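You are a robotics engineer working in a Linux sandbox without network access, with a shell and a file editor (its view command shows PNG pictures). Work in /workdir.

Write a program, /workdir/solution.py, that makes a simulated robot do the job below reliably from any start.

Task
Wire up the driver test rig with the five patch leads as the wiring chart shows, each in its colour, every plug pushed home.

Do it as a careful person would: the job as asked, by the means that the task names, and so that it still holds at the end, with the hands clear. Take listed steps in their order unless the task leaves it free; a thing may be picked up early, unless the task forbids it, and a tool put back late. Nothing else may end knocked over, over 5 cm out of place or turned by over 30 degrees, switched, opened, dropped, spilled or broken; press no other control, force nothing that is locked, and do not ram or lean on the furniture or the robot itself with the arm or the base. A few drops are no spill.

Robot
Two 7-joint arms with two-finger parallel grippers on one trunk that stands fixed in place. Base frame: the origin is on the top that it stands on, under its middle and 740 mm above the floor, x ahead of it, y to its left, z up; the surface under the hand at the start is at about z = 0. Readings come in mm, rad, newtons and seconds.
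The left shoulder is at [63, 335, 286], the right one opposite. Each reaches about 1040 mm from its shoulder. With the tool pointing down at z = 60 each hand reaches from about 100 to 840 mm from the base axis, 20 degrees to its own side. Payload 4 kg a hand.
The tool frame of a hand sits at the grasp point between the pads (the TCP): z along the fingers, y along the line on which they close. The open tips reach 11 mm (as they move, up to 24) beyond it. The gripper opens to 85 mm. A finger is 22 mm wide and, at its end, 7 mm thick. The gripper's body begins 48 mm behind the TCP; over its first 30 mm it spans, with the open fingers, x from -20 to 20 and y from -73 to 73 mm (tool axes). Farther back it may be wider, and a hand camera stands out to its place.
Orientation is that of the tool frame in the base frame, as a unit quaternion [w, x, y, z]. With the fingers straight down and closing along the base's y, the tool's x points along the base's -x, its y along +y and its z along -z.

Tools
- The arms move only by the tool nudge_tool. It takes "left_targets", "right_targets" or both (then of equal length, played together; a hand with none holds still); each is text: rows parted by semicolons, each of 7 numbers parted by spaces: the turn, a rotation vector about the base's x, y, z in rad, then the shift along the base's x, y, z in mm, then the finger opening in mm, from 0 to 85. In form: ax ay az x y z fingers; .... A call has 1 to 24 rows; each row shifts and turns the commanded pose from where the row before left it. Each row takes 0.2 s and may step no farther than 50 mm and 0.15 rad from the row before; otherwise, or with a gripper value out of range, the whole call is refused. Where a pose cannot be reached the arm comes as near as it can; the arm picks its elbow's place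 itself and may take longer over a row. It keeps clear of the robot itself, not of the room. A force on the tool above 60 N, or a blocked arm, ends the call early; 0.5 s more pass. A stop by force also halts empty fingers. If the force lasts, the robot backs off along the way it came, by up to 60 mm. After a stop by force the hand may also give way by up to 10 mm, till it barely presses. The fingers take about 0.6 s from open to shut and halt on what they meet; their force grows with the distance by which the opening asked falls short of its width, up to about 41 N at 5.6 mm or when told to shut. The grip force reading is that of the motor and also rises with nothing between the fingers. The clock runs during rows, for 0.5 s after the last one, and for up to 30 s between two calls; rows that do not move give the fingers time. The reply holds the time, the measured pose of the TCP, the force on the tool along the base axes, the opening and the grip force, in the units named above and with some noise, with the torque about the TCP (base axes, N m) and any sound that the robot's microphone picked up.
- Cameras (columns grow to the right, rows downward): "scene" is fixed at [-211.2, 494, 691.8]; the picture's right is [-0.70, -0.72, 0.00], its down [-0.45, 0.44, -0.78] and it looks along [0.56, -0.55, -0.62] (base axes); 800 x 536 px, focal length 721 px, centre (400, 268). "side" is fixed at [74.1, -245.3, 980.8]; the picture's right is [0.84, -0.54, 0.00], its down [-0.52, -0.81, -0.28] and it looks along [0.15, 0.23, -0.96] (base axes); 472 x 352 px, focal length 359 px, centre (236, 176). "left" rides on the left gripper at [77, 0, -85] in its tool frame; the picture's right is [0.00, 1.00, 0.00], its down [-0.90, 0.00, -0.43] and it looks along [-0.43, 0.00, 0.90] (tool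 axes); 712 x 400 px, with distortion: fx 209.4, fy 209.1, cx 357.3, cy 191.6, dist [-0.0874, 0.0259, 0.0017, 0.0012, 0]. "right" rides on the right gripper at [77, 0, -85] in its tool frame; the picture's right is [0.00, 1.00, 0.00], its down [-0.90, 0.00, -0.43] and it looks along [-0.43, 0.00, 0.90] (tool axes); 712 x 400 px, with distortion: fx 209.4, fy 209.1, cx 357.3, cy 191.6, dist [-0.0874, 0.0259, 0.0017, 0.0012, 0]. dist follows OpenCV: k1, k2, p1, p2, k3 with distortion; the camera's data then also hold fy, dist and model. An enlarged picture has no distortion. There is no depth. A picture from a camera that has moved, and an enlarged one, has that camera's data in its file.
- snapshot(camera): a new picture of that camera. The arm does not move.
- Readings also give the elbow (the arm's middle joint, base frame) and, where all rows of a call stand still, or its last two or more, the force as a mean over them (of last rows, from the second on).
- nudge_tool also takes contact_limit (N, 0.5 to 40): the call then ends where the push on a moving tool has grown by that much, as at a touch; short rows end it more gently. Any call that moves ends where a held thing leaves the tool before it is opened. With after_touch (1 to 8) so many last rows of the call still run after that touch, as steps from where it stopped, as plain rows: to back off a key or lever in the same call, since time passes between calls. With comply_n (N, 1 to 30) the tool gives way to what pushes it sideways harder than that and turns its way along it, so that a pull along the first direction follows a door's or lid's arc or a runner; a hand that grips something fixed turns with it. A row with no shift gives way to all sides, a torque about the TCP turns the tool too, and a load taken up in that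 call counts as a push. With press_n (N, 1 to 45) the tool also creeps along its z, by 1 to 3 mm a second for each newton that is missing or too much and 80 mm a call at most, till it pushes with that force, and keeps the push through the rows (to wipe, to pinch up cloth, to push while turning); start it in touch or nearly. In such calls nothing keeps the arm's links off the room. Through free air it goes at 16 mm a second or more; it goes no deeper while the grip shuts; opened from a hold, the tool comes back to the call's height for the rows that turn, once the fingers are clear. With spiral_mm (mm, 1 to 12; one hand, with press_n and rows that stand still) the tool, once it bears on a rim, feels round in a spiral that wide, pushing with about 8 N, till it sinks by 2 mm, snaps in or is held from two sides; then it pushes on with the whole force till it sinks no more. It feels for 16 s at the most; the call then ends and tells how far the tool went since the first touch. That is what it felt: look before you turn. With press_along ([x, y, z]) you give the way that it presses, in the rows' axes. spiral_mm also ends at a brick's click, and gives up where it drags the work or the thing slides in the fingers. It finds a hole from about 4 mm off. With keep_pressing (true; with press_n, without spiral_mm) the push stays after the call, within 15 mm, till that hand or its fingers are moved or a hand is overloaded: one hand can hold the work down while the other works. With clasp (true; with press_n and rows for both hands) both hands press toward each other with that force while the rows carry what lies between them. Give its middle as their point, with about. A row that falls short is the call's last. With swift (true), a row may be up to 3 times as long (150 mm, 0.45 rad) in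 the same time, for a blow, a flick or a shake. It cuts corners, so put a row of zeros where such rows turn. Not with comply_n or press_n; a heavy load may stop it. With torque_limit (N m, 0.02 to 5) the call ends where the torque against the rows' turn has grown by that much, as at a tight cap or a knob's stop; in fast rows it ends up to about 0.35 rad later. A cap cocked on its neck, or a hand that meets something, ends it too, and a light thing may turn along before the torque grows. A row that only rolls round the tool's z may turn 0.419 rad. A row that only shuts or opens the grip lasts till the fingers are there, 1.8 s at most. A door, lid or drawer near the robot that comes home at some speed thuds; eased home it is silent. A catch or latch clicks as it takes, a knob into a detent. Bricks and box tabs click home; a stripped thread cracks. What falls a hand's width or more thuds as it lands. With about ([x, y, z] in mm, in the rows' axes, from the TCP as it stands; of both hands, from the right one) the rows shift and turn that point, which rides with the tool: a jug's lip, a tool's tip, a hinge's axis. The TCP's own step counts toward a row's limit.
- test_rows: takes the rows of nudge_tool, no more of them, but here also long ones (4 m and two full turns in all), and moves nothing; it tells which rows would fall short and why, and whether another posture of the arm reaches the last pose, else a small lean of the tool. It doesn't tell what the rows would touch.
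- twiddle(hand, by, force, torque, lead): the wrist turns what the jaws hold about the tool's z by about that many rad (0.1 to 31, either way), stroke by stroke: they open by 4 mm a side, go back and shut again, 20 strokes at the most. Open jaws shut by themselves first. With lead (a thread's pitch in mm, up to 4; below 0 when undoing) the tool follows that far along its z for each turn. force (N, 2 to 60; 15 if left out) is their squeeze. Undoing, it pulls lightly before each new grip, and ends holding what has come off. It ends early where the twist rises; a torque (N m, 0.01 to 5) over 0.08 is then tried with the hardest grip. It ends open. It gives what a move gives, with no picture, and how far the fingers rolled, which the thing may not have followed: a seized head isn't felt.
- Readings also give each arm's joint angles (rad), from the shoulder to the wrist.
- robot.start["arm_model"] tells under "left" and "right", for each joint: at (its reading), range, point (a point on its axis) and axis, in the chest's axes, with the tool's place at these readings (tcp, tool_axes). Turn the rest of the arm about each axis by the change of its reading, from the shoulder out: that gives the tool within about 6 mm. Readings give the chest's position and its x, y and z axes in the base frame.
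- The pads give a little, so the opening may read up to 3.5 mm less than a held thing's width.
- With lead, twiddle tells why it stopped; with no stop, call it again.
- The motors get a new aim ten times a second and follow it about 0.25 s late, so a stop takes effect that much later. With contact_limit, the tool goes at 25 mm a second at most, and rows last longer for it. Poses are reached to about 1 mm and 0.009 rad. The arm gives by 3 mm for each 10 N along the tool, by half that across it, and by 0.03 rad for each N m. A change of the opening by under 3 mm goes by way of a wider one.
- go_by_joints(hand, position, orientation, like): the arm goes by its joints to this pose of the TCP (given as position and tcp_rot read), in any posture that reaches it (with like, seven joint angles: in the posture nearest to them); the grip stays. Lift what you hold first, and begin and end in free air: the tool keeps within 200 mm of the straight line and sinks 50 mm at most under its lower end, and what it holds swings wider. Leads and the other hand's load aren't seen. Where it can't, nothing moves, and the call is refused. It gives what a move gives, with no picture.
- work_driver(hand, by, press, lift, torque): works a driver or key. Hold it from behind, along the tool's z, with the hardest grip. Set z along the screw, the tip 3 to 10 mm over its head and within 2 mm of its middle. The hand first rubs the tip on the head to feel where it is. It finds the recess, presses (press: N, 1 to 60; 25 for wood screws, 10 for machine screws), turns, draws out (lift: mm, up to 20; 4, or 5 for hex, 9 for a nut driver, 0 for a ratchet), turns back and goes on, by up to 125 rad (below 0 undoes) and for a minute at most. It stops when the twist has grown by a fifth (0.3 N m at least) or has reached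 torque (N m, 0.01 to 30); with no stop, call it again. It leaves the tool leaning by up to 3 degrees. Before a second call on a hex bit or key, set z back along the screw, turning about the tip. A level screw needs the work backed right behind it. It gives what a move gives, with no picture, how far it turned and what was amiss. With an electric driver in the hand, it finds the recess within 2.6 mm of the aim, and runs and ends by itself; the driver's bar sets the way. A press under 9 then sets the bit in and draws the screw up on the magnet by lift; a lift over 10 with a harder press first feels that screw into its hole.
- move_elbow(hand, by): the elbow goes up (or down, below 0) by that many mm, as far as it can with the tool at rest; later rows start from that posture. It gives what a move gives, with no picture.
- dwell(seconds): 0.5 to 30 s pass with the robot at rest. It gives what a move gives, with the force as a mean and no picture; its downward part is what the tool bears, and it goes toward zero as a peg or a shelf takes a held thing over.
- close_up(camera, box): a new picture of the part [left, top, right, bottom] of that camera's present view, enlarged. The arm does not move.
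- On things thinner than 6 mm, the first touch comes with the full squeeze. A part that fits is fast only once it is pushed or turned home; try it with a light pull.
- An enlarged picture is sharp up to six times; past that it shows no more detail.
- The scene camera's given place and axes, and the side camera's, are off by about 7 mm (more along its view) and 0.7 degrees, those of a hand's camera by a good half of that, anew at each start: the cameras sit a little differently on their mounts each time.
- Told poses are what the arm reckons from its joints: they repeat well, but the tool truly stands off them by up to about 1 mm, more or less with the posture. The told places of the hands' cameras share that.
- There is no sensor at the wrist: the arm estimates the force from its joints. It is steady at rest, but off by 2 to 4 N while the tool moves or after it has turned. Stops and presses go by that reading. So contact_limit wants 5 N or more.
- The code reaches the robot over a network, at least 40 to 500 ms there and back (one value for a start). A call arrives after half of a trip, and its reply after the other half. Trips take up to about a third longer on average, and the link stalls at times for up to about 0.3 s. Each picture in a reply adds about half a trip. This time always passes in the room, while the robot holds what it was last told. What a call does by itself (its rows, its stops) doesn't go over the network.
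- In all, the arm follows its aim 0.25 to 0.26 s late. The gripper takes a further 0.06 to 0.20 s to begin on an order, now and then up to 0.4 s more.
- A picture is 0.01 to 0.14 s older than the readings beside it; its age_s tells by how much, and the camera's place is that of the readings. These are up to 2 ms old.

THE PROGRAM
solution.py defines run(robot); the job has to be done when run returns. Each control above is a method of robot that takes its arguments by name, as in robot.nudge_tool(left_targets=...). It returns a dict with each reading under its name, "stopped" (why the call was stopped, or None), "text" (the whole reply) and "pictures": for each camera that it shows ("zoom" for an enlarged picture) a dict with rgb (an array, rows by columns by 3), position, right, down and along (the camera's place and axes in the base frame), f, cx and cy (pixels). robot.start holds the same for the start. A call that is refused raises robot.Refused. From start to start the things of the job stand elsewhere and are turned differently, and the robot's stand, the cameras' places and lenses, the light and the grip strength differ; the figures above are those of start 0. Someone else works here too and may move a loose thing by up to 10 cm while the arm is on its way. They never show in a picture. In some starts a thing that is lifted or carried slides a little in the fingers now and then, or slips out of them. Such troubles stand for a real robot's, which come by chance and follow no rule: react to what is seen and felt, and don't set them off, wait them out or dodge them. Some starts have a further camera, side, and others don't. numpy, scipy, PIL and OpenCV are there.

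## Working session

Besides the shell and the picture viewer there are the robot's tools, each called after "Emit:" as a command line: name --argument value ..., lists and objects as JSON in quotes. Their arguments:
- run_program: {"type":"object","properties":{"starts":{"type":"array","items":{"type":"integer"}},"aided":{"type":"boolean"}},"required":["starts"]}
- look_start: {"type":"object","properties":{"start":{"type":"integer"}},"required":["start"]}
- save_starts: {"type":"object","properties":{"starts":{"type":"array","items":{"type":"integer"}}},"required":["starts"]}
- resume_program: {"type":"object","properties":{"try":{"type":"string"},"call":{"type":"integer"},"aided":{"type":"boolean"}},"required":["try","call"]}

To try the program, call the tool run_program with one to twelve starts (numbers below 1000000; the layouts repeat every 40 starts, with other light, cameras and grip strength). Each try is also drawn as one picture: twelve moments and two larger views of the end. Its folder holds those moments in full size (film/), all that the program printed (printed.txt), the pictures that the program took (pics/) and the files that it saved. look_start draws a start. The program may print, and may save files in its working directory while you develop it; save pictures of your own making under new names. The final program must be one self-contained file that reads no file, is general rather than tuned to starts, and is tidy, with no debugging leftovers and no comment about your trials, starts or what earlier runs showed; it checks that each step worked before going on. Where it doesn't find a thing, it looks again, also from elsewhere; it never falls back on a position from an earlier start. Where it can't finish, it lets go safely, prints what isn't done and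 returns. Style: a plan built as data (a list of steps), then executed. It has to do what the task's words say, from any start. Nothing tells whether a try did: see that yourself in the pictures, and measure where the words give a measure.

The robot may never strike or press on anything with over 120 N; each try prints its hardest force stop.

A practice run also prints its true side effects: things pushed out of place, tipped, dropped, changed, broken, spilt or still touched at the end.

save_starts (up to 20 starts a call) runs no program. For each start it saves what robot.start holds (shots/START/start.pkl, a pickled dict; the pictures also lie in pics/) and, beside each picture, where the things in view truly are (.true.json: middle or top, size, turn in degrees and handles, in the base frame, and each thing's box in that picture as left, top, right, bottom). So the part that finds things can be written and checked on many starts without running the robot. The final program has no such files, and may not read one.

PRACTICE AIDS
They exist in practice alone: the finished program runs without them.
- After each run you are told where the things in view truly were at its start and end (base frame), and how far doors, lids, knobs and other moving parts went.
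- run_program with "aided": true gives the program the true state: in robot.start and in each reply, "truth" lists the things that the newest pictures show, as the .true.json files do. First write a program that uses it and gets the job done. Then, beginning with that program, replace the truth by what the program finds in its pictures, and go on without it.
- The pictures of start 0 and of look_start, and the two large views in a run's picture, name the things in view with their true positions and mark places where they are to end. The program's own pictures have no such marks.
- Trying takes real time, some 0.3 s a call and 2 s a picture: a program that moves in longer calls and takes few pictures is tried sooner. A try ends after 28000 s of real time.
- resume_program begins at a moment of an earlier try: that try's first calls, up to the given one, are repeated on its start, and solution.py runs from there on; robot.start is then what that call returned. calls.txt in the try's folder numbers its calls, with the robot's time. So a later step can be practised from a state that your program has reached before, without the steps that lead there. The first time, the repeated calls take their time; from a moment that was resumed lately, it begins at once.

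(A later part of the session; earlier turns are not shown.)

```bash
cd /workdir && cat src/a_head.py src/b_geom.py src/c_rig.py
```

```text
"""Wire up the driver test rig: five patch leads, ten plugs, as the wiring chart shows.

Units are mm and degrees, in the base frame. The left arm does the work; the right one is raised
out of its way. A pose is (x, y, z, yaw, tilt, roll): the fingers point down, a held plug's pin
points along the heading yaw, and the fingertips lean forward by tilt and to the left by roll.
Yaw is not wrapped, so it also tells which way round the wrist has turned.
"""
import itertools
import math
from dataclasses import dataclass

import cv2
import numpy as np
from scipy import ndimage, optimize
from scipy.spatial.transform import Rotation


# ---------------------------------------------------------------- geometry and pictures

UP = np.array([0.0, 0.0, 1.0])
FINGERS_DOWN = np.diag([-1.0, 1.0, -1.0])


def heading(yaw):
    return np.stack([np.cos(np.radians(yaw)), np.sin(np.radians(yaw)), np.zeros(np.shape(yaw))], -1)


def bearing(vector):
    return np.degrees(np.arctan2(vector[..., 1], vector[..., 0]))


def wrap(angle):
    return (angle + 180.0) % 360.0 - 180.0


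def distance(one, other):
    """How far apart places lie on the bench."""
    return np.linalg.norm(np.asarray(one)[..., :2] - np.asarray(other)[..., :2], axis=-1)


def pose_at(place, z, yaw, tilt=0.0, roll=0.0):
    place = np.asarray(place, float)
    return np.stack(np.broadcast_arrays(place[..., 0], place[..., 1], z, yaw, tilt, roll), -1)


def attitude(pose):
    """The tool's axes in a pose, as the columns of a matrix."""
    angles = np.asarray(pose)[..., [3, 5, 4]] * [1, 1, -1]
    matrices = Rotation.from_euler("ZXY", angles.reshape(-1, 3), degrees=True).as_matrix()
    return matrices.reshape(angles.shape + (3,)) @ FINGERS_DOWN


def shifted(pose, shift):
    return pose + np.concatenate([shift, np.zeros_like(shift)], -1)


def from_quaternion(q):
    return Rotation.from_quat([q[1], q[2], q[3], q[0]]).as_matrix()


def lookup(image, uv):
    """The image's values at these (column, row) places; NaN outside it."""
    uv = np.asarray(uv, np.float32)
    flat = uv.reshape(-1, 2)
    count = len(flat)
    padded = np.resize(flat, (-(-count // 1024), 1024, 2))
    found = cv2.remap(image, padded, None, cv2.INTER_LINEAR, borderValue=(np.nan,) * 4)
    return found.reshape(-1, *image.shape[2:])[:count].reshape(uv.shape[:-1] + image.shape[2:])


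def plane_grid(origin, across, down, columns, rows):
    """Points of a plane, laid out like the pixels of a picture."""
    return (np.asarray(origin, float) + np.arange(columns)[None, :, None] * np.asarray(across)
            + np.arange(rows)[:, None, None] * np.asarray(down))


class Mount:
    """Where a hand's camera sits in the tool frame: as told, and as corrected from pictures."""

    def __init__(self, start, hand):
        picture, tool = start["pictures"][hand], from_quaternion(start[hand + "_tcp_rot"])
        self.place = tool.T @ (np.array(picture["position"]) - start[hand + "_position"])
        self.axes = tool.T @ np.array([picture["right"], picture["down"], picture["along"]]).T
        self.shift, self.turn = np.zeros(3), np.zeros(3)


class View:
    """An enlarged picture of a hand's camera, with the tool's pose when it was taken."""

    def __init__(self, picture, mount):
        self.mount = mount
        self.rgb = picture["rgb"].astype(np.float32)
        self.log = np.log(self.rgb + 6.0)
        self.f, self.centre = picture["f"], np.array([picture["cx"], picture["cy"]])
        self.tool = np.array([picture["right"], picture["down"], picture["along"]]).T @ mount.axes.T
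        self.tcp = np.array(picture["position"]) - self.tool @ mount.place

    def camera(self):
        """The camera's place and axes in the tool frame."""
        return self.mount.place + self.mount.shift, self.mount.axes @ Rotation.from_rotvec(self.mount.turn).as_matrix()

    def project_tool(self, points):
        place, axes = self.camera()
        local = (points - place) @ axes
        return self.centre + self.f * local[..., :2] / np.maximum(local[..., 2:], 1e-3)

    def project(self, points):
        return self.project_tool((points - self.tcp) @ self.tool)

    def eye(self):
        return self.tcp + self.tool @ self.camera()[0]

    def rays(self, uv):
        flat = (np.asarray(uv, float) - self.centre) / self.f
        return np.concatenate([flat, np.ones_like(flat[..., :1])], -1) @ (self.tool @ self.camera()[1]).T

    def on_plane(self, uv, point, normal):
        rays, eye = self.rays(uv), self.eye()
        return eye + rays * (np.dot(point - eye, normal) / (rays @ normal))[..., None]

    def sample(self, points):
        return lookup(self.log, self.project(points))


# ---------------------------------------------------------------- the fingers, the sockets and the chart

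SOCKET_COUNT = 10
DISC_RADIUS = 9.0
RING_RADIUS = 2.7


@dataclass
class Rig:
    """The row of box faces: a point of it at socket height, the way into it, the sockets along it."""
    origin: np.ndarray
    yaw: float
    along: np.ndarray = None

    @property
    def inward(self):
        return heading(self.yaw)

    @property
    def left(self):
        return heading(self.yaw + 90)

    def socket(self, index):
        return self.origin + self.along[index] * self.left

    def point(self, before, along, z=0.0):
        """The place that far before the faces and that far along the row."""
        before, along = np.asarray(before)[..., None], np.asarray(along)[..., None]
        return self.origin * [1, 1, 0] - before * self.inward + along * self.left + z * UP

    def local(self, points):
        """How far points lie before the faces and along the row."""
        offset = np.asarray(points)[..., :2] - self.origin[:2]
        return -offset @ self.inward[:2], offset @ self.left[:2]


class FingerOutline:
    """The edges of the two open fingers against a bright ground: they show where the camera sits."""

    def __init__(self, view, gap):
        y = gap / 2
        edges = [((10, y + 2, 8.6), (10, y + 5.5, 8.6), 6), ((5, y, 11), (-5, y, 11), 10), ((-11, y, 3), (-11, y, -22), 14)]
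        one = np.vstack([np.linspace(*edge) for edge in edges])
        self.view, self.points = view, np.vstack([one, one * [1, -1, 1]])
        bright = cv2.GaussianBlur(view.rgb.max(2), (0, 0), 0.8)
        level = 0.45 * np.percentile(bright, 15) + 0.45 * np.percentile(bright, 75)
        dark = cv2.morphologyEx((bright < level).astype(np.uint8), cv2.MORPH_OPEN, np.ones((5, 5), np.uint8)) > 0
        signed = np.where(dark, 0.5 - ndimage.distance_transform_edt(dark), ndimage.distance_transform_edt(~dark) - 0.5)
        self.distance = cv2.GaussianBlur(signed.astype(np.float32), (0, 0), 1.0)

    def misfit(self, shift=0.0):
        uv = self.view.project_tool(self.points - shift)
        return ndimage.map_coordinates(self.distance, [uv[..., 1], uv[..., 0]], order=1, cval=20.0)

    def place_camera(self):
        shifts = np.array(list(itertools.product(np.arange(-14.0, 14.1), repeat=3)))
        best = shifts[np.minimum(np.abs(self.misfit(shifts[:, None])), 5.0).mean(1).argmin()]
        self.view.mount.shift = self.view.mount.shift + optimize.least_squares(self.misfit, best, loss="cauchy").x
        return np.median(np.abs(self.misfit())) < 1.5


def annulus(inner, outer, scale):
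    reach = int(outer / scale) + 1
    radius = scale * np.hypot(*np.mgrid[-reach:reach + 1, -reach:reach + 1])
    kernel = ((radius >= inner) & (radius <= outer)).astype(np.float32)
    return kernel / kernel.sum()


def face_picture(view, rig, along, height, scale):
    """The plane of the faces between two places along the row, seen from straight before it."""
    corner = rig.origin + along[1] * rig.left + height * UP
    grid = plane_grid(corner, -scale * rig.left, -scale * UP, int((along[1] - along[0]) / scale), int(2 * height / scale))
    return view.sample(grid), grid


def find_driver(views):
    """A first idea of the rig, from the foot of the orange driver box."""
    scale = 2.0
    grid = plane_grid((250, -330, 0), (0, scale, 0), (scale, 0, 0), 330, 140)
    found = np.zeros(grid.shape[:2], bool)
    for view in views:
        red, green, blue = np.moveaxis(np.nan_to_num(view.sample(grid)), -1, 0)
        found |= (red - green > 0.3) & (green - blue > 0.25) & (red - green < 1.1)
    found = ndimage.binary_opening(found, np.ones((4, 12)))
    labels, count = ndimage.label(ndimage.binary_closing(np.pad(found, 20), np.ones((1, 30)))[20:-20, 20:-20])
    for label in sorted(range(1, count + 1), key=lambda label: -np.sum(labels == label)):
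        points = grid[labels == label]
        front = np.percentile(points[:, 0], 3)
        low, high = np.percentile(points[points[:, 0] < front + 14, 1], [1, 99])
        if 165 < high - low < 250:
            return Rig(np.array([front, (low + high) / 2 + 65, 36.0]), 0.0)
    return None


def disc_centre(view, rig, guess):
    """The middle of a socket's disc in the picture, from a circle fitted to its rim."""
    angles = np.linspace(0, 2 * np.pi, 48, endpoint=False)
    spokes = np.cos(angles)[:, None] * rig.left + np.sin(angles)[:, None] * UP
    radii = np.arange(5.5, 12.6, 0.2)
    for _ in range(2):
        profile = view.sample(guess + spokes[:, None] * radii[:, None])
        step = np.nan_to_num(np.linalg.norm(np.exp(profile[:, 4:] / 2) - np.exp(profile[:, :-4] / 2), axis=2)) ** 3
        rim = (step * radii[2:-2]).sum(1) / (step.sum(1) + 1e-9)
        terms = np.c_[np.cos(angles), np.sin(angles), np.ones(48), np.cos(2 * angles)]
        fit = optimize.least_squares(lambda x: terms @ x - rim, [0, 0, DISC_RADIUS, 0], loss="cauchy", f_scale=0.2)
        guess = guess + fit.x[0] * rig.left + fit.x[1] * UP
    good = np.median(np.abs(fit.fun)) < 0.25 and abs(fit.x[2] - DISC_RADIUS) < 1.2
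    return view.project(guess) if good else None


def find_discs(view, rig):
    """Where the picture shows sockets: an even disc of the right size on an even face of another colour."""
    scale = 0.5
    picture, grid = face_picture(view, rig, (-340, 340), 32, scale)
    seen = np.isfinite(picture[..., 0])
    picture = np.nan_to_num(picture)
    means, spread = [], 0.0
    for kernel in (annulus(4.5, 7.5, scale), annulus(10.5, 12.5, scale)):
        means.append(cv2.filter2D(picture, -1, kernel))
        spread = spread + np.maximum(cv2.filter2D(picture ** 2, -1, kernel) - means[-1] ** 2, 0).sum(2)
    score = np.linalg.norm(means[0] - means[1], axis=2) / np.sqrt(spread + 0.01)
    score[ndimage.minimum_filter(seen, 49, mode="constant") == 0] = 0
    peaks = (score > 1.5) & (score == ndimage.maximum_filter(score, 61))
    return [uv for uv in (disc_centre(view, rig, place) for place in grid[peaks]) if uv is not None]


def measure_rig(views, rough, outline):
    """Fit the rig and the camera's mount to the sockets seen from several places, and to the fingers."""
    seen = [(view, uv) for view in views for uv in find_discs(view, rough)]
    if len(seen) < SOCKET_COUNT:
        return None
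    places = np.array([view.on_plane(uv, rough.origin, rough.inward) for view, uv in seen])
    keep = np.flatnonzero(np.abs(places[:, 2] - np.median(places[:, 2])) < 14)
    along = rough.local(places)[1]
    keep = keep[np.argsort(-along[keep])]
    groups = np.split(keep, np.flatnonzero(-np.diff(along[keep]) > 20) + 1)
    if len(groups) != SOCKET_COUNT:
        return None
    mount = views[0].mount

    def rig_of(x):
        return Rig(rough.point(x[6], 0.0, x[7]), rough.yaw + x[8], x[9:])

    def misfit(x):
        mount.shift, mount.turn, rig = x[:3], np.radians(x[3:6]), rig_of(x)
        sockets = [seen[i][0].project(rig.socket(k)) - seen[i][1] for k, group in enumerate(groups) for i in group]
        return np.concatenate([np.ravel(sockets), outline.misfit(), x[3:6] / 0.3])

    first = np.r_[mount.shift, np.degrees(mount.turn), 0, rough.origin[2], 0, [along[g].mean() for g in groups]]
    best = optimize.least_squares(misfit, first, loss="soft_l1").x
    errors = misfit(best)[:2 * len(keep)]
    rig = rig_of(best)
    middle = (rig.along[0] + rig.along[-1]) / 2
    good = np.percentile(np.abs(errors), 90) < 3.0 and np.all(np.abs(np.diff(rig.along) + 65) < 35)
    return Rig(rig.origin + middle * rig.left, rig.yaw, rig.along - middle) if good else None


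def read_chart(view):
    """The colours of the chart's ten dots, in the order of the sockets from the left."""
    smooth = cv2.GaussianBlur(view.rgb, (0, 0), 1.0)
    pale = (smooth.min(2) > 0.7 * smooth.max(2)) & (smooth.min(2) > np.percentile(smooth.min(2), 60))
    hue, strength, value = np.moveaxis(cv2.cvtColor(smooth / np.median(smooth[pale], 0), cv2.COLOR_RGB2HSV), -1, 0)
    vivid = (strength > 0.4) & (value > 0.3)
    masks = {"red": vivid & ((hue < 13) | (hue > 335)), "yellow": vivid & (hue > 39) & (hue < 75),
             "green": vivid & (hue > 95) & (hue < 170), "blue": vivid & (hue > 200) & (hue < 250),
             "black": (strength < 0.4) & (value < 0.42)}
    for width in (9, 7, 11):
        dots = []
        for colour, mask in masks.items():
            round_only = cv2.morphologyEx(mask.astype(np.uint8), cv2.MORPH_OPEN,
                                          cv2.getStructuringElement(cv2.MORPH_ELLIPSE, (width, width)))
            _, _, boxes, middles = cv2.connectedComponentsWithStats(round_only)
            dots += [(*middle, colour) for box, middle in zip(boxes, middles) if max(box[2:4]) < 2.8 * width]
        for one, other in itertools.combinations([dot for dot in dots if dot[2] != "black"], 2):
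            if abs(one[0] - other[0]) > 150:
                slope = (other[1] - one[1]) / (other[0] - one[0])
                row = [dot for dot in dots if abs(dot[1] - one[1] - slope * (dot[0] - one[0])) < 5]
                colours = [dot[2] for dot in sorted(row, reverse=True)]
                if sorted(colours) == sorted(2 * list(masks)):
                    return colours
    return None
```

```bash
cd /workdir && cat src/d_bench.py src/e_held.py src/f_arms.py
```

```text
# ---------------------------------------------------------------- the leads on the bench

# Each colour's log(red / green) and log(blue / green), less those of the bench mat.
COLOURS = {"red": (1.33, 0.03), "yellow": (0.35, -0.98), "blue": (-0.25, 0.67), "green": (-0.64, -0.46),
           "black": (0.21, 0.13)}
# A plug along its axis, from its middle: the barrel's two ends, the pin's tip, the end of the cable sleeve.
BARREL_FRONT, BARREL_REAR, PIN_TIP, SLEEVE_END = 13.5, -17.5, 29.5, -29.5
PIN_LENGTH, TAPER = PIN_TIP - BARREL_FRONT, 4.5
BARREL_RADIUS, CABLE_RADIUS = 6.0, 1.75


def chroma(log):
    return np.stack([log[..., 0] - log[..., 1], log[..., 2] - log[..., 1]], -1)


def ramp(value, low, high):
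    return np.clip((value - low) / (high - low), 0.0, 1.0)


def tint(shade, colour):
    """How much, from 0 to 1, these chromas are of that colour."""
    aim = np.array(COLOURS[colour], np.float32)
    size = float(np.linalg.norm(aim))
    along, across = shade @ (aim / size), np.abs(shade @ (np.array([-aim[1], aim[0]]) / size))
    if colour == "black":
        return ramp(along, 0.04, 0.16) * ramp(along + across, 0.7, 0.5) * ramp(across, 0.25, 0.15)
    return ramp(along / size, 0.25, 0.7) * ramp(across / np.maximum(along, 0.05), 0.6, 0.35)


def patch(along, across, step=1.5):
    """Points that fill a rectangle."""
    sides = [np.linspace(low, high, max(2, round((high - low) / step) + 1)) for low, high in (along, across)]
    return np.array(list(itertools.product(*sides)))


def disc(radius, scale):
    return (annulus(0, radius, scale) > 0).astype(np.uint8)


def mirrored(points):
    return np.vstack([points, points * [1, -1]])


def placed(points, places, yaws):
    """Points given along and across a thing, for each of its places and headings."""
    angles = np.radians(yaws)[..., None]
    cos, sin = np.cos(angles), np.sin(angles)
    turned = np.stack([cos * points[:, 0] - sin * points[:, 1], sin * points[:, 0] + cos * points[:, 1]], -1)
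    return np.asarray(places)[..., None, :2] + turned


@dataclass
class Piece:
    """A piece of a lead that the fingers can take: a "plug" or a stretch of "cable"."""
    kind: str
    colour: str
    place: np.ndarray
    yaw: float
    score: float = 1.0


class TopView:
    """The bench from above, true to scale at one height, with a map for each colour and one for bare metal."""

    BARREL = patch((BARREL_REAR + 1, BARREL_FRONT - 1), (-4.7, 4.7), 1.9)
    FLANKS = mirrored(np.vstack([patch((BARREL_REAR, BARREL_FRONT), (7.3, 8.8), 2), patch((-30, -24), (5, 8), 2)]))
    AHEAD = patch((BARREL_FRONT + 2, BARREL_FRONT + 7), (-5, 5))
    SLEEVE = patch((-34, -20), (-1, 1))
    PIN = patch((BARREL_FRONT + 4, PIN_TIP - 1), (-0.8, 0.8))
    LINE = patch((-14, 14), (-0.5, 0.5), 2)
    VERGES = mirrored(patch((-14, 14), (4.5, 12), 2.5))

    def __init__(self, views, low, high, scale, on_bench, height=BARREL_RADIUS):
        self.low, self.scale = np.array(low, float), scale
        columns, rows = (int((high[k] - low[k]) / scale) for k in (0, 1))
        self.grid = plane_grid((*low, height), (scale, 0, 0), (0, scale, 0), columns, rows)
        open_bench = on_bench(self.grid)
        self.seen = np.zeros((rows, columns), bool)
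        shade, light = np.zeros((rows, columns, 2), np.float32), np.zeros((rows, columns), np.float32)
        slant = np.full((rows, columns), np.inf)
        for view in views:
            log = view.sample(self.grid)
            shown = np.isfinite(log[..., 0])
            if np.sum(shown & open_bench) < 500:
                continue
            log = np.where(shown[..., None], log - np.median(log[shown & open_bench], 0), 0)
            off_middle = np.abs(view.project(self.grid)[..., 0] - view.rgb.shape[1] / 2)
            use = shown & (off_middle < slant)
            slant[use], shade[use], light[use] = off_middle[use], chroma(log)[use], log.mean(2)[use]
            self.seen |= shown
        self.seen &= open_bench
        coarse = cv2.resize(np.clip(128 + 60 * light, 0, 255).astype(np.uint8), None, fx=scale / 2, fy=scale / 2)
        light -= (cv2.resize(cv2.medianBlur(coarse, 19), (columns, rows)).astype(np.float32) - 128) / 60
        self.maps = {colour: tint(shade, colour) * self.seen for colour in COLOURS}
        neutral = self.maps["black"].astype(np.float32)
        thick = cv2.morphologyEx(neutral * ramp(light, 0.6, 0.3), cv2.MORPH_OPEN, disc(3.6, scale))
        broad = cv2.erode((tint(shade, "black") > 0.3).astype(np.uint8), disc(14, scale))
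        thick *= 1 - cv2.dilate(broad, disc(26, scale))
        dark = (0.6 * neutral + 0.4 * (neutral > 0.2) * ramp(light, -0.1, -0.35)) * ramp(light, 0.1, -0.15)
        self.metal = (neutral - thick) * ramp(light, -0.1, 0.2)
        self.maps["black"] = np.maximum(dark, thick)
        speck = np.ones((round(1.2 / scale) * 2 + 1,) * 2, np.uint8)
        self.maps["black"] *= 1 - cv2.dilate(self.maps["red"], speck)
        self.maps = {colour: cv2.morphologyEx(layer.astype(np.float32), cv2.MORPH_CLOSE, speck)
                     for colour, layer in self.maps.items()}
        self.things = np.maximum.reduce(list(self.maps.values()))

    def at(self, layer, points):
        return np.nan_to_num(lookup(layer.astype(np.float32, copy=False), (points[..., :2] - self.low) / self.scale))

    def clutter(self, places, radius, colour):
        """The share of the bench round these places that leads of other colours cover."""
        others = np.maximum.reduce([layer for name, layer in self.maps.items() if name != colour])
        return self.at(cv2.filter2D(others, -1, annulus(0, radius, self.scale)), places)

    def lying_on(self, colour):
        """The colours that break this one's line: those leads lie on top of it."""
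        own = (self.maps[colour] > 0.6).astype(np.uint8)
        reach = round(11 / self.scale)
        between = np.zeros(own.shape, bool)
        for angle in range(0, 180, 15):
            end = np.round(reach * (1 + heading(angle)[:2])).astype(int).tolist()
            ray = cv2.line(np.zeros((2 * reach + 1,) * 2, np.uint8), (reach, reach), end, 1)
            between |= (cv2.dilate(own, ray) & cv2.dilate(own, ray[::-1, ::-1].copy())) > 0
        return {name for name, layer in self.maps.items()
                if name != colour and np.sum(between & (own == 0) & (layer > 0.6)) * self.scale ** 2 > 5}

    def cover(self, layer, points, places, yaws):
        """The layer's mean over a pattern of points, laid at each of these places and headings."""
        return self.at(layer, placed(points, places, yaws)).mean(-1)

    def likeness(self, colour, places, yaws):
        own = self.maps[colour]
        terms = ((1.0, own, self.BARREL), (-0.6, own, self.FLANKS), (-0.4, own, self.AHEAD),
                 (0.25, own, self.SLEEVE), (0.25, self.metal, self.PIN))
        return sum(weight * self.cover(layer, points, places, yaws) for weight, layer, points in terms)

    def plugs(self, colour):
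        """The plugs of that colour, the clearest first."""
        thick = cv2.filter2D(self.maps[colour], -1, annulus(0, 5, self.scale))
        seeds = (thick > 0.5) & (thick == ndimage.maximum_filter(thick, int(9 / self.scale)))
        order = np.argsort(-thick[seeds])
        found, tried = [], np.zeros((0, 2))
        for seed in self.grid[seeds][order][:, :2]:
            if len(tried) < 60 and np.all(np.linalg.norm(tried - seed, axis=1) > 8):
                tried = np.vstack([tried, seed])
                found.append(self.best_plug(colour, seed))
        kept = []
        for plug in sorted(found, key=lambda plug: -plug.score):
            if plug.score > 0.86 and not any(self.overlap(plug, other) for other in kept):
                kept.append(plug)
        return kept

    @staticmethod
    def overlap(one, other):
        offset = one.place - other.place
        return abs(offset @ heading(other.yaw)[:2]) < 28 and abs(offset @ heading(other.yaw + 90)[:2]) < 9

    def best_plug(self, colour, seed):
        yaws, slides = (np.ravel(a) for a in np.meshgrid(np.arange(0.0, 360, 10), np.arange(-12.0, 17, 3)))
        places = seed + slides[:, None] * np.c_[np.cos(np.radians(yaws)), np.sin(np.radians(yaws))]
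        best = self.likeness(colour, places, yaws).argmax()
        pose = np.array([*places[best], yaws[best]])
        around = np.array(list(itertools.product((0, -1, 1), repeat=3))) * [1, 1, 3]
        for step in (1.5, 1.5, 0.8, 0.8, 0.4, 0.4, 0.2):
            poses = pose + step * around
            scores = self.likeness(colour, poses[:, :2], poses[:, 2])
            pose = poses[scores.argmax()]
        return Piece("plug", colour, pose[:2], wrap(pose[2]), float(scores.max()))

    def cables(self, colour):
        """Stretches of that colour's cable that lie straight and free, the clearest first."""
        thin = cv2.filter2D(self.maps[colour], -1, annulus(0, 2, self.scale))
        places = self.grid[(thin > 0.5) & (thin == ndimage.maximum_filter(thin, int(7 / self.scale)))][:400, None, :2]
        yaws = np.arange(0.0, 180, 5)
        scores = self.cover(self.maps[colour], self.LINE, places, yaws) - 2 * self.cover(self.things, self.VERGES, places, yaws)
        pieces = [Piece("cable", colour, place[0], yaws[row.argmax()], row.max()) for place, row in zip(places, scores)]
        return sorted((piece for piece in pieces if piece.score > 0.6), key=lambda piece: -piece.score)

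    def stand_out(self, colour, socket, yaw):
        """How far the plug in a socket stands out from home, by its barrel's rear end; endless if none shows there."""
        outs = np.arange(-8.0, 16, 0.5)
        rears = socket - (outs[:, None] + BARREL_FRONT - BARREL_REAR + TAPER) * heading(yaw)
        own = self.maps[colour]
        scores = (self.cover(own, patch((0.5, 9), (-5, 5), 1), rears, yaw)
                  - self.cover(own, mirrored(patch((-9, -0.5), (4.2, 5.5), 1)), rears, yaw))
        return outs[scores.argmax()] if scores.max() > 0.33 else math.inf


# ---------------------------------------------------------------- the plug in the fingers

GRIP_BEHIND_TIP = 38.0
UPRIGHT = 3.0            # this little tilt keeps the knuckles off the boxes
# A plug's outline as the hand's camera sees it from behind and above. Each row is a point (along the plug from
# its tip, to the side, upward), whether the edge there runs along the plug, and a weight: below 0 where no edge is.
OUTLINE = np.array([(t, side * v, m, lengthwise, weight) for side in (1, -1) for t, v, m, lengthwise, weight in (
    (-61.6, 2.8, 0, 1, -1), (-60.4, 2.8, 0, 1, -1), (-58.7, 2.2, -1.4, 0, 2), (-58.5, 2.5, 0, 1, 1), (-57, 2.6, 0, 1, 1),
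    (-47.2, 3.7, -4.9, 0, 1), (-47.2, 4.2, -4.4, 0, 1), (-17, 0.9, 5.45, 0, 1.5), (-17, 2.85, 4.65, 0, 1.5), (-17, 4.3, 3.5, 0, 1),
    (-6, 2, 0, 1, 1), (-2.5, 2, 0, 1, 1), (-1.3, 1.5, 1.1, 1, 1.5), (-0.3, 1.0, 1.1, 1, 1.5), (0, 2.3, 1.1, 1, -1),
    (1.2, 1.1, 1.1, 1, -1), (2, 2, 1.1, 1, -1))])


@dataclass
class Hold:
    """How a plug sits in the hand: its pin's tip in the tool frame, the tool's tilt when it was gripped level,
    and how far it has since pitched in the fingers, pin up."""
    tip: np.ndarray
    tilt: float
    pitch: float = 0.0

    @property
    def axes(self):
        """Ahead, left and up of the level plug in the tool frame, as the rows of a matrix."""
        return attitude(pose_at(np.zeros(2), 0, 0, self.tilt))

    def pitched(self, pitch):
        """The hold after the plug has turned to this pitch between the pads."""
        swing = GRIP_BEHIND_TIP * (heading(pitch) - heading(self.pitch))[:2] @ self.axes[[0, 2]]
        return Hold(self.tip + swing, self.tilt, pitch)

    def levelled(self):
        """The same hold with the hand leaning so as to undo the pitch, as far as the boxes let it."""
        tilt = max(self.tilt - self.pitch, UPRIGHT)
        return Hold(self.tip, tilt, self.pitch + tilt - self.tilt)


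def see_hold(view, hold):
    """Fit the plug's outline to a picture: how it truly sits in the fingers; None if it does not show."""
    ahead, left, up = axes = hold.axes
    scale, low = 0.2, np.array([-85.0, -8.0])
    strip = plane_grid(hold.tip + low @ axes[:2], scale * ahead, scale * left, 600, 80)
    strip = cv2.GaussianBlur(np.nan_to_num(lookup(view.log, view.project_tool(strip))), (0, 0), 1.0)
    steps = np.stack([np.roll(strip, 2, axis) - np.roll(strip, -2, axis) for axis in (1, 0)], 2)
    edges = np.hypot(np.linalg.norm(chroma(steps), axis=-1), 0.5 * steps.mean(-1))
    edges /= edges + 0.12
    eye = axes @ (view.camera()[0] - hold.tip)
    along, across, above, lengthwise, weights = (OUTLINE + [GRIP_BEHIND_TIP, 0, 0, 0, 0]).T
    ends = np.c_[weights * (along < 0), weights * (along > 0)] / weights.clip(0).sum()

    def fit(*ranges):
        guesses = np.stack(np.meshgrid(*ranges), -1).reshape(-1, 3)
        slide, rise, pitch = guesses.T[..., None]
        cos, sin = np.cos(np.radians(pitch)), np.sin(np.radians(pitch))
        spread = eye[2] / (eye[2] - rise - along * sin - above * cos)
        matches = []
        for side in np.arange(-0.8, 0.9, 0.4):
            points = np.stack(np.broadcast_arrays(slide + along * cos - above * sin - GRIP_BEHIND_TIP, across + side), -1)
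            found = np.nan_to_num(lookup(edges, (eye[:2] + (points - eye[:2]) * spread[..., None] - low) / scale))
            matches.append(np.where(lengthwise, found[..., 1], found[..., 0]) @ ends)
        oddness = np.log1p((slide / 3) ** 2) + np.log1p((rise / (1 + np.abs(pitch) / 6)) ** 2) + np.log1p((pitch / 6) ** 2)
        scores = np.max(matches, axis=0).sum(1) - 0.02 * oddness[:, 0]
        return guesses[scores.argmax()], scores.max()

    best, _ = fit(np.arange(-14, 14.1, 0.5), np.arange(-9, 7.6, 1.0), np.arange(-28, 33, 1.0))
    (slide, rise, pitch), score = fit(*(value + np.linspace(-reach, reach, 9) for value, reach in zip(best, (0.8, 1.0, 1.6))))
    note("held", np.array([slide, rise, pitch]), score)  # DBG
    return Hold(hold.tip + slide * ahead + rise * up, hold.tilt).pitched(pitch) if score > 0.33 else None


# ---------------------------------------------------------------- the arms

SHOULDERS = {"left": np.array([60.0, 330.0, 286.0]), "right": np.array([60.0, -330.0, 286.0])}
UPPER_ARM, FOREARM = 421.0, 314.0
WRIST_LENGTH = 309.5     # from the wrist's centre to the TCP
TIP_REACH = 24.3         # from the TCP to the tips of nearly shut fingers
STIFFNESS = 1.6          # N for each mm that the tool gives way across its axis
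OPEN = 85.0
# The nearly shut hand with its camera and wrist, as balls (x, y, z, radius) in the tool frame.
HAND = np.array([(x * ahead, y * aside, z, radius) for ahead in (1, -1) for aside in (1, -1) for x, y, z, radius in (
    (9, 17, 20, 2), (14, 33, -27, 6), (8, 46, -45, 6), (12, 56, -62, 8), (0, 10, -110, 38), (0, 0, -200, 48), (0, 0, -300, 50))]
    + [(80, y, -95, 25) for y in (-35, 0, 35)], float)


class Trouble(Exception):
    """A step did not work out."""


class Arm:
    """One arm's moves and pictures, in terms of poses."""

    def __init__(self, robot, hand):
        self.robot, self.hand, self.state = robot, hand, robot.start
        self.shoulder, self.mount = SHOULDERS[hand], Mount(robot.start, hand)
        self.yaw, self.grip, self.heard = 0.0, OPEN, ""

    def reading(self, name):
        return np.array(self.state[f"{self.hand}_{name}"], float)

    @property
    def place(self):
        return self.reading("position")

    @property
    def tool(self):
        return from_quaternion(self.reading("tcp_rot"))

    @property
    def gap(self):
        return float(self.reading("finger_gap"))

    @property
    def pose(self):
        yaw, roll, dip = Rotation.from_matrix(self.tool @ FINGERS_DOWN).as_euler("ZXY", degrees=True)
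        return np.array([*self.place, self.yaw + wrap(yaw - self.yaw), -dip, roll])

    def wrist(self, pose):
        """Where the wrist's centre is, from the shoulder."""
        return pose[..., :3] - WRIST_LENGTH * attitude(pose)[..., 2] - self.shoulder

    def wrist_turn(self, pose):
        """How far the tool is turned from the arm's own plane; 180 is the middle of the joint's range."""
        return pose[..., 3] - bearing(self.wrist(pose))

    @staticmethod
    def least_radius(height):
        """How far out the wrist must be at this height above the shoulder, or the elbow would swing over."""
        return 30 + np.sqrt(np.maximum(FOREARM ** 2 - (height - UPPER_ARM) ** 2, 0))

    def call(self, control, **arguments):
        try:
            reply = getattr(self.robot, control)(**arguments)
        except self.robot.Refused as refusal:
            raise Trouble(f"the robot refused: {refusal}") from None
        self.heard += f"{reply.get('heard', '')} "
        return reply

    def drive(self, control, **arguments):
        self.state = self.call(control, **arguments)
        self.yaw = self.pose[3]

    def play(self, rows, **options):
        """Run rows of (turn, shift); tells whether the robot stopped them."""
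        lines = [" ".join(f"{value:.4f}" for value in (*turn, *shift, self.grip)) for turn, shift in rows]
        for first in range(0, len(lines), 24):
            self.drive("nudge_tool", **{self.hand + "_targets": "; ".join(lines[first:first + 24])}, **options)
            if self.state["stopped"]:
                return True
        return False

    def move(self, *poses, grip=None, step=45.0, settle=0, **options):
        """Go through these poses in free air, keeping the wrist off the arm's own shoulder."""
        path = [self.pose]
        for pose in poses:
            change = pose - path[-1]
            count = math.ceil(max(np.linalg.norm(change[:3]) / step, np.linalg.norm(change[3:]) / 7.0, 1))
            path += list(np.linspace(path[-1], pose, count + 1)[1:])
        path = np.array(path)
        wrist = self.wrist(path)
        radius = distance(wrist, np.zeros(2))
        lack = np.maximum(275.0, self.least_radius(wrist[:, 2]) + 5) - radius
        lack -= np.linspace(max(lack[0], 0), max(lack[-1], 0), len(path))
        path[:, :2] += wrist[:, :2] * (np.maximum(lack, 0) / radius)[:, None]
        rows = []
        for before, after in zip(path, path[1:]):
            turn = Rotation.from_matrix(attitude(after) @ attitude(before).T).as_rotvec()
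            parts = math.ceil(max(np.linalg.norm(turn) / 0.145, np.linalg.norm((after - before)[:3]) / 49.0, 1))
            rows += [(turn / parts, (after - before)[:3] / parts)] * parts
        self.grip = self.grip if grip is None else grip
        if self.play(rows + [(np.zeros(3), np.zeros(3))] * settle, **options):
            note("stopped", self.state["stopped"])  # DBG
            raise Trouble("the arm was stopped on its way")
        miss = self.pose - path[-1]
        if np.linalg.norm(miss[:3]) > 8 or np.abs(miss[3:]).max() > 4:
            note("short", miss, self.reading("force"), self.reading("joint angles"), path[-1])  # DBG
            raise Trouble("the arm fell short of its pose")

    def slide(self, shift, step=10.0, settle=0, **options):
        """Shift the tool in a straight line from where it was last sent; tells whether it was stopped."""
        count = math.ceil(max(np.linalg.norm(shift) / step, 1))
        return self.play([(np.zeros(3), shift / count)] * count + [(np.zeros(3), np.zeros(3))] * settle, **options)

    def fingers(self, grip):
        self.grip = grip
        self.slide(np.zeros(3), settle=2)

    def jump(self, pose):
        """Go to a pose by the joints, into the plain posture with the elbow up."""
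        swing, turn = -math.radians(bearing(self.wrist(pose))), math.radians(180 - self.wrist_turn(pose))
        like = [swing, 0.25, 0.0, 1.6, 0.0, 1.3, float(np.clip(turn, -2.6, 2.6))]
        x, y, z, w = Rotation.from_matrix(attitude(pose)).as_quat().tolist()
        self.drive("go_by_joints", hand=self.hand, position=pose[:3].tolist(), orientation=[w, x, y, z], like=like)
        self.yaw = pose[3]
        if np.linalg.norm(self.place - pose[:3]) > 10:
            raise Trouble(f"the {self.hand} arm did not get to its place")

    def look(self, box):
        reply = self.call("close_up", camera=self.hand, box=[int(round(edge)) for edge in box])
        return View(reply["pictures"]["zoom"], self.mount)

    def box_round(self, points, margin=4.0):
        """The part of the hand camera's picture that shows these points."""
        lens = self.robot.start["pictures"][self.hand]
        local = ((np.asarray(points) - self.place) @ self.tool - self.mount.place - self.mount.shift) @ self.mount.axes
        flat = local[:, :2] / local[:, 2:]
        square = np.sum(flat ** 2, axis=1, keepdims=True)
        uv = [lens["cx"], lens["cy"]] + lens["f"] * flat * (1 + lens["dist"][0] * square + lens["dist"][1] * square ** 2)
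        size = np.array(lens["rgb"].shape[1::-1])
        return [*np.clip(uv.min(0) - margin, 0, size - 20), *np.clip(uv.max(0) + margin, 20, size)]
```

```bash
cd /workdir && cat src/g_room.py src/z_dbg.py; cat t20.py; cat rdn.py; cat ld.py
```

```text
# ---------------------------------------------------------------- where the hand can go and how it can grip

HOVER = 110.0            # how far back along its axis the hand stands to look at what it will pick up
CARRY_HEIGHT = 95.0
HANG_HEIGHT = 400.0      # a lead held by one plug then hangs clear of the bench
TETHER = 260.0           # how far a plug is laid from the other end of its lead at the most
GRIP_OFFSET = -9.0
GAPS = {"plug": (9.3, 13.0), "seated plug": (9.3, 19.0), "cable": (0.7, 4.0)}
LEANS = np.array(list(itertools.product((UPRIGHT, 12, 22, 30, 36, -10, -20, -30, -38, -46), (0, -8, 8))))
# What the hand keeps out of, each from corner to corner as (before the faces, along the row, height):
# the boxes, the wall on the right and the tools that are stored on the left.
KEEP_OUT = np.array([((-999, -999, 0), (0, 999, 97)), ((-999, -999, 0), (999, -573, 999)), ((0, 440, 0), (240, 999, 65)),
                     ((0, 430, 0), (90, 999, 100)), ((0, 585, 0), (240, 999, 135))], float)


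@dataclass
class Grasp:
    """A way to grip a piece of a lead. Only a firm one will do for plugging in."""
    piece: Piece
    pose: np.ndarray
    firm: bool
    cost: float


def grip_pose(place, yaw, tilt=UPRIGHT, roll=0.0, kind="plug"):
    """The pose with the fingers round a piece that lies at this place, their tips down at the bench."""
    height, clearance = (BARREL_RADIUS, 1.0) if kind == "plug" else (CABLE_RADIUS, 0.0)
    pose = pose_at(place, height, yaw, tilt, roll)
    axis, (tilt, roll) = attitude(pose)[..., 2], np.abs(np.sin(np.radians(np.moveaxis(pose[..., 4:], -1, 0))))
    tips = clearance + 11 * tilt + 17 * roll
    return shifted(pose, -axis * (TIP_REACH + (height - tips) / axis[..., 2])[..., None])


def hold_of(piece, pose):
    """How a plug that lies on the bench sits in a hand that grips it in this pose."""
    tip = (np.append(piece.place, BARREL_RADIUS) + PIN_TIP * heading(piece.yaw) - pose[:3]) @ attitude(pose)
    return Hold(tip * [1, 0, 1], pose[4])


def usual_hold(tilt=UPRIGHT):
    return hold_of(Piece("plug", "", np.zeros(2), 0.0), grip_pose(np.array([GRIP_OFFSET + tilt / 7, 0.0]), 0.0, tilt))


def drawn_back(pose, by=HOVER):
    return shifted(pose, -by * attitude(pose)[..., 2])


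class Room:
    """Which poses the left arm can take between the boxes, the wall and the robot's own posts."""

    def __init__(self, arm, rig):
        self.arm, self.rig = arm, rig
        before, along = np.meshgrid(np.arange(100.0, 281, 20), np.arange(-340.0, 341, 20))
        self.spots = rig.point(before.ravel(), along.ravel())[:, :2]

    def allows(self, pose):
        wrist, turn = self.arm.wrist(pose), self.arm.wrist_turn(pose)
        stretch, plane = np.linalg.norm(wrist, axis=-1), heading(bearing(wrist) + 90)
        balls, radii = pose[..., None, :3] + HAND[:, :3] @ np.swapaxes(attitude(pose), -1, -2), HAND[:, 3]
        local = np.stack([*self.rig.local(balls), balls[..., 2]], -1)
        clear = ((balls[..., 2] > radii + 12) | (radii < 10)) & (distance(balls, np.zeros(2)) > radii + 50)
        for low, high in KEEP_OUT:
            clear &= np.linalg.norm(local - np.clip(local, low, high), axis=-1) > radii + 3
        for post in SHOULDERS.values():
            clear &= distance(balls, post) > radii + 66
        out = distance(wrist, np.zeros(2)) > np.maximum(235, self.arm.least_radius(wrist[..., 2]))
        return (clear.all(-1) & out & (stretch > 258) & (stretch < 700) & (turn > -12) & (turn < 320)
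                & (np.abs(plane @ self.arm.shoulder) > 110))

    def first_allowed(self, poses):
        """Of each row of poses the first that the arm can take, and whether there is one."""
        allowed = self.allows(poses)
        return np.take_along_axis(poses, allowed.argmax(-1)[..., None, None], -2)[..., 0, :], allowed.any(-1)

    def on_bench(self, points):
        before, along = self.rig.local(points)
        past_posts = (points[..., 0] > 112) | (np.abs(points[..., 1]) < 278)
        return (before > 5) & (along > -580) & (along < 435) & past_posts & (distance(points, np.zeros(2)) > 70)

    def ease(self, places, yaws, spread, turn):
        """How sure it is, from 0 to 1, that a plug laid about there can be gripped upright."""
        hits = []
        for (x, y), error in itertools.product(((1, 0), (-1, 0), (0, 1), (0, -1)), (-turn, 0, turn)):
            yaw = (yaws + error + 70) % 360 - 70
            hits.append(self.allows(grip_pose(places + spread * np.array([x, y]), yaw)) * np.where(yaw > 200, 0.7, 1.0))
        return np.mean(hits, axis=0)

    def grasps(self, piece):
        """All the ways to grip this piece: upright or leaning, from either end."""
        leans = LEANS if piece.kind == "plug" else LEANS[LEANS[:, 1] == 0]
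        for turn in (0, 360, 180, -180):
            forward = turn % 360 == 0 and piece.kind == "plug"
            places = piece.place + (forward * GRIP_OFFSET + leans[:, :1] / 7) * heading(piece.yaw + turn)[:2]
            poses = grip_pose(places, piece.yaw + turn, *leans.T, piece.kind)
            for pose in poses[self.allows(poses) & self.allows(drawn_back(poses))]:
                firm = forward and 0 < pose[4] < 15
                yield Grasp(piece, pose, firm, abs(pose[4] - UPRIGHT) / 25 + abs(pose[5]) / 12 + 2.0 * (not firm))

    def aim_pose(self, hold, index, standoff=0.0):
        """The pose with the held plug on a socket's axis and its tip that far before the face; None if out of reach."""
        inward = self.rig.inward
        poses = pose_at(np.zeros(2), 0, self.rig.yaw, hold.tilt, np.array([0, -7, 7, -14, 14, -21, 21, -28]))
        poses = shifted(poses, self.rig.socket(index) - attitude(poses) @ hold.tip)
        usable = self.allows(shifted(poses, 10 * inward)) & self.allows(shifted(poses, -14 * inward))
        return shifted(poses[usable.argmax()], -standoff * inward) if usable.any() else None

    def seated_hold(self, index):
        """The hold for a plug that sits in this socket: deep in the pads, and leaning off the boxes if the arm can."""
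        for tilt in (12.0, 7.0, UPRIGHT):
            hold = Hold(np.array([0.0, 0.0, TIP_REACH - 9]) + GRIP_BEHIND_TIP * usual_hold(tilt).axes[0], tilt)
            if self.aim_pose(hold, index) is not None:
                return hold
        return usual_hold()

    def hang_pose(self, spots):
        """Poses from which a lead hangs down to these spots, and whether the arm can take them."""
        places = spots + 70 * self.rig.inward[:2]
        return self.first_allowed(pose_at(places[..., None, :], HANG_HEIGHT, 0, np.array([UPRIGHT, -10, -20, -30])))


def finger_room(top, grasp):
    """How much lies in the fingers' way at the least, with the opening and the slide along the piece that give that."""
    on_cable = grasp.piece.kind == "cable"
    own = CABLE_RADIUS + 1 if on_cable else BARREL_RADIUS
    openings = {20: 0.0, 17: 0.3} if on_cable or grasp.pose[5] else {24: 0.0, 20: 0.15, 17: 0.4, 32: 0.1}
    tips = drawn_back(grasp.pose, -20)
    choices = []
    for (opening, dislike), slide in itertools.product(openings.items(), (0, -3, 3)):
        bands = ((opening / 2 - 1, opening / 2 + 8.5), (own + 2, max(opening / 2, own + 3)))
        cost = sum(10 * top.cover(top.things, mirrored(patch((slide - 11, slide + 11), band, 1.0)), tips, tips[3]) for band in bands)
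        choices.append((cost + dislike + abs(slide) / 12, opening, slide))
    return min(choices)


import pickle, copy, time
np.set_printoptions(precision=1, suppress=True, linewidth=250, legacy="1.25")
LOG = []
REC = []


class Recorder:
    def __init__(self, robot):
        self.r, self.start, self.Refused, self.last, self.n = robot, robot.start, robot.Refused, robot.start, 0
        REC.append(self)

    def __getattr__(self, name):
        def call(**k):
            r = getattr(self.r, name)(**k)
            self.n += 1
            if "left_position" in r:
                self.last = r
            LOG.append([name, "", k, r, self.last, {"call": self.n}])
            return r
        return call

    def save(self):
        for e in LOG:
            for p in (e[3].get("pictures") or {}).values():
                if p["rgb"].ndim == 3:
                    p["rgb"] = cv2.imencode(".png", p["rgb"])[1]
        pickle.dump({"start": self.start, "log": LOG}, open("log.pkl", "wb"))


def tag(name, count=1, **info):
    for e in LOG[-count:]:
        e[1] = name
        e[5].update({k: (dict(vars(v)) if hasattr(v, "__dataclass_fields__") else v) for k, v in copy.deepcopy(info).items()})


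def short(x):
    if hasattr(x, "__dataclass_fields__"):
        return "(" + " ".join(short(v) for v in vars(x).values()) + ")"
    if isinstance(x, (list, tuple)):
        return "[" + " ".join(short(v) for v in x) + "]"
    if isinstance(x, (float, np.floating)):
        return "%.2f" % x if abs(x) < 10 else "%.1f" % x
    return " ".join(str(x).split())


def note(*a):
    with open("notes.txt", "a") as f:
        f.write("%d t%.0f " % (REC[0].n, REC[0].last["time"]) + " ".join(short(x) for x in a) + "\n")
import sys,os,pickle,re
from ld import *
exec(''.join(open(f'src/{f}.py').read() for f in ('a_head','b_geom','c_rig','d_bench','e_held','f_arms','g_room')))
class R: pass
chart='red yellow red black yellow black blue green blue green'.split()
rows=[]
for run in sorted(os.listdir('runs')):
    if not run.startswith(('015','016','017','018','020')): continue
    st,L=load(run);inf=next(e[5] for e in L if 'shift' in e[5]);rig=Rig(**inf['rig']);r=R();r.start=st
    arm=Arm(r,'left');arm.mount.shift,arm.mount.turn=inf['shift'],inf['turn'];room=Room(arm,rig)
    P=pics(run,['over'],L);N=open('runs/'+run+'/notes.txt').read().splitlines();m=rig.origin[:2]
    ontop=None
    for k,l in enumerate(N):
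        g=re.match(r'(\d+) t\d+ grasp \((\w+) (\w+) \[\s*(\S+)\s+(\S+)\s*\]',l)
        if not g: continue
        call,kind,col,place=int(g[1]),g[2],g[3],np.array([float(g[4]),float(g[5])])
        if not any('landing' in x for x in N[k:k+4]): continue
        if col==ontop: continue
        ov=[p for p in P if p['call']<call][-2:];filled=ov[0]['info']['filled']
        c0=int([x for x in N[k:k+4] if 'landing' in x][0].split()[0])
        e=next(e for e in L if e[5]['call']==c0+1)
        stop=(e[3].get('stopped') or '');snag='force' in stop
        if not stop: ontop=col
        wired=[c for c in COLOURS if all(i in filled for i in range(10) if chart[i]==c)]
        if not wired: continue
        top=TopView([View(p,arm.mount) for p in ov],(20,m[1]-580),m+(0,435),1.0,room.on_bench)
        before,along=rig.local(top.grid);d=-999;near=999
        for c in wired:
            lo,hi=sorted(rig.along[[i for i in range(10) if chart[i]==c]])
            pts=top.grid[(top.maps[c]>0.6)&(before<240)&(along>lo-70)&(along<hi+70)][:,:2]
            if len(pts): near=min(near,distance(pts,place).min())
            pts=np.vstack([pts,rig.point(0,np.array([lo,hi]))[:,:2]]).astype(np.float32)
            d=max(d,cv2.pointPolygonTest(cv2.convexHull(pts),tuple(map(float,place)),True))
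        rows.append((round(d),round(near),run,call,kind,col,snag,sorted(top.lying_on(col)&set(wired))))
for r in sorted(rows,reverse=True):
    if r[0]>-30 or r[6]: print(*r)
print(len(rows))
import sys,re
for d in sys.argv[1:]:
    print('==',d)
    prev=None
    for l in open('/workdir/runs/'+d+'/notes.txt'):
        l=l.rstrip()
        l=re.sub(r'stopped in row (\d+) \((\w+) hand\): the force on the tool changed.*',r'TOUCH\1',l)
        l=re.sub(r'stopped in row (\d+) \((\w+) hand\): the force on the tool passed its limit at (\d+) N.*',r'FORCE\3',l)
        l=re.sub(r'; the commanded pose.*','',l)
        print(l[:200])
import pickle,numpy as np,glob,cv2
def load(run):
    d=pickle.load(open('/workdir/runs/'+run+'/log.pkl','rb'))
    return d['start'],d['log']
def dec(p):
    p=dict(p)
    if p['rgb'].ndim<3: p['rgb']=cv2.imdecode(p['rgb'],1)
    return p
def pics(run,tags=None,log=None):
    out=[]
    for name,t,k,r,last,info in (log or load(run)[1]):
        if name in('close_up','snapshot') and (tags is None or t in tags):
            p=dec(list(r['pictures'].values())[0]);p.update(tag=t,hand=k['camera'],last=last,truth=r.get('truth'),info=info,call=info['call'],box=k.get('box'));out.append(p)
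    return out
def bgr(p): return np.ascontiguousarray(p['rgb'][...,::-1])
```

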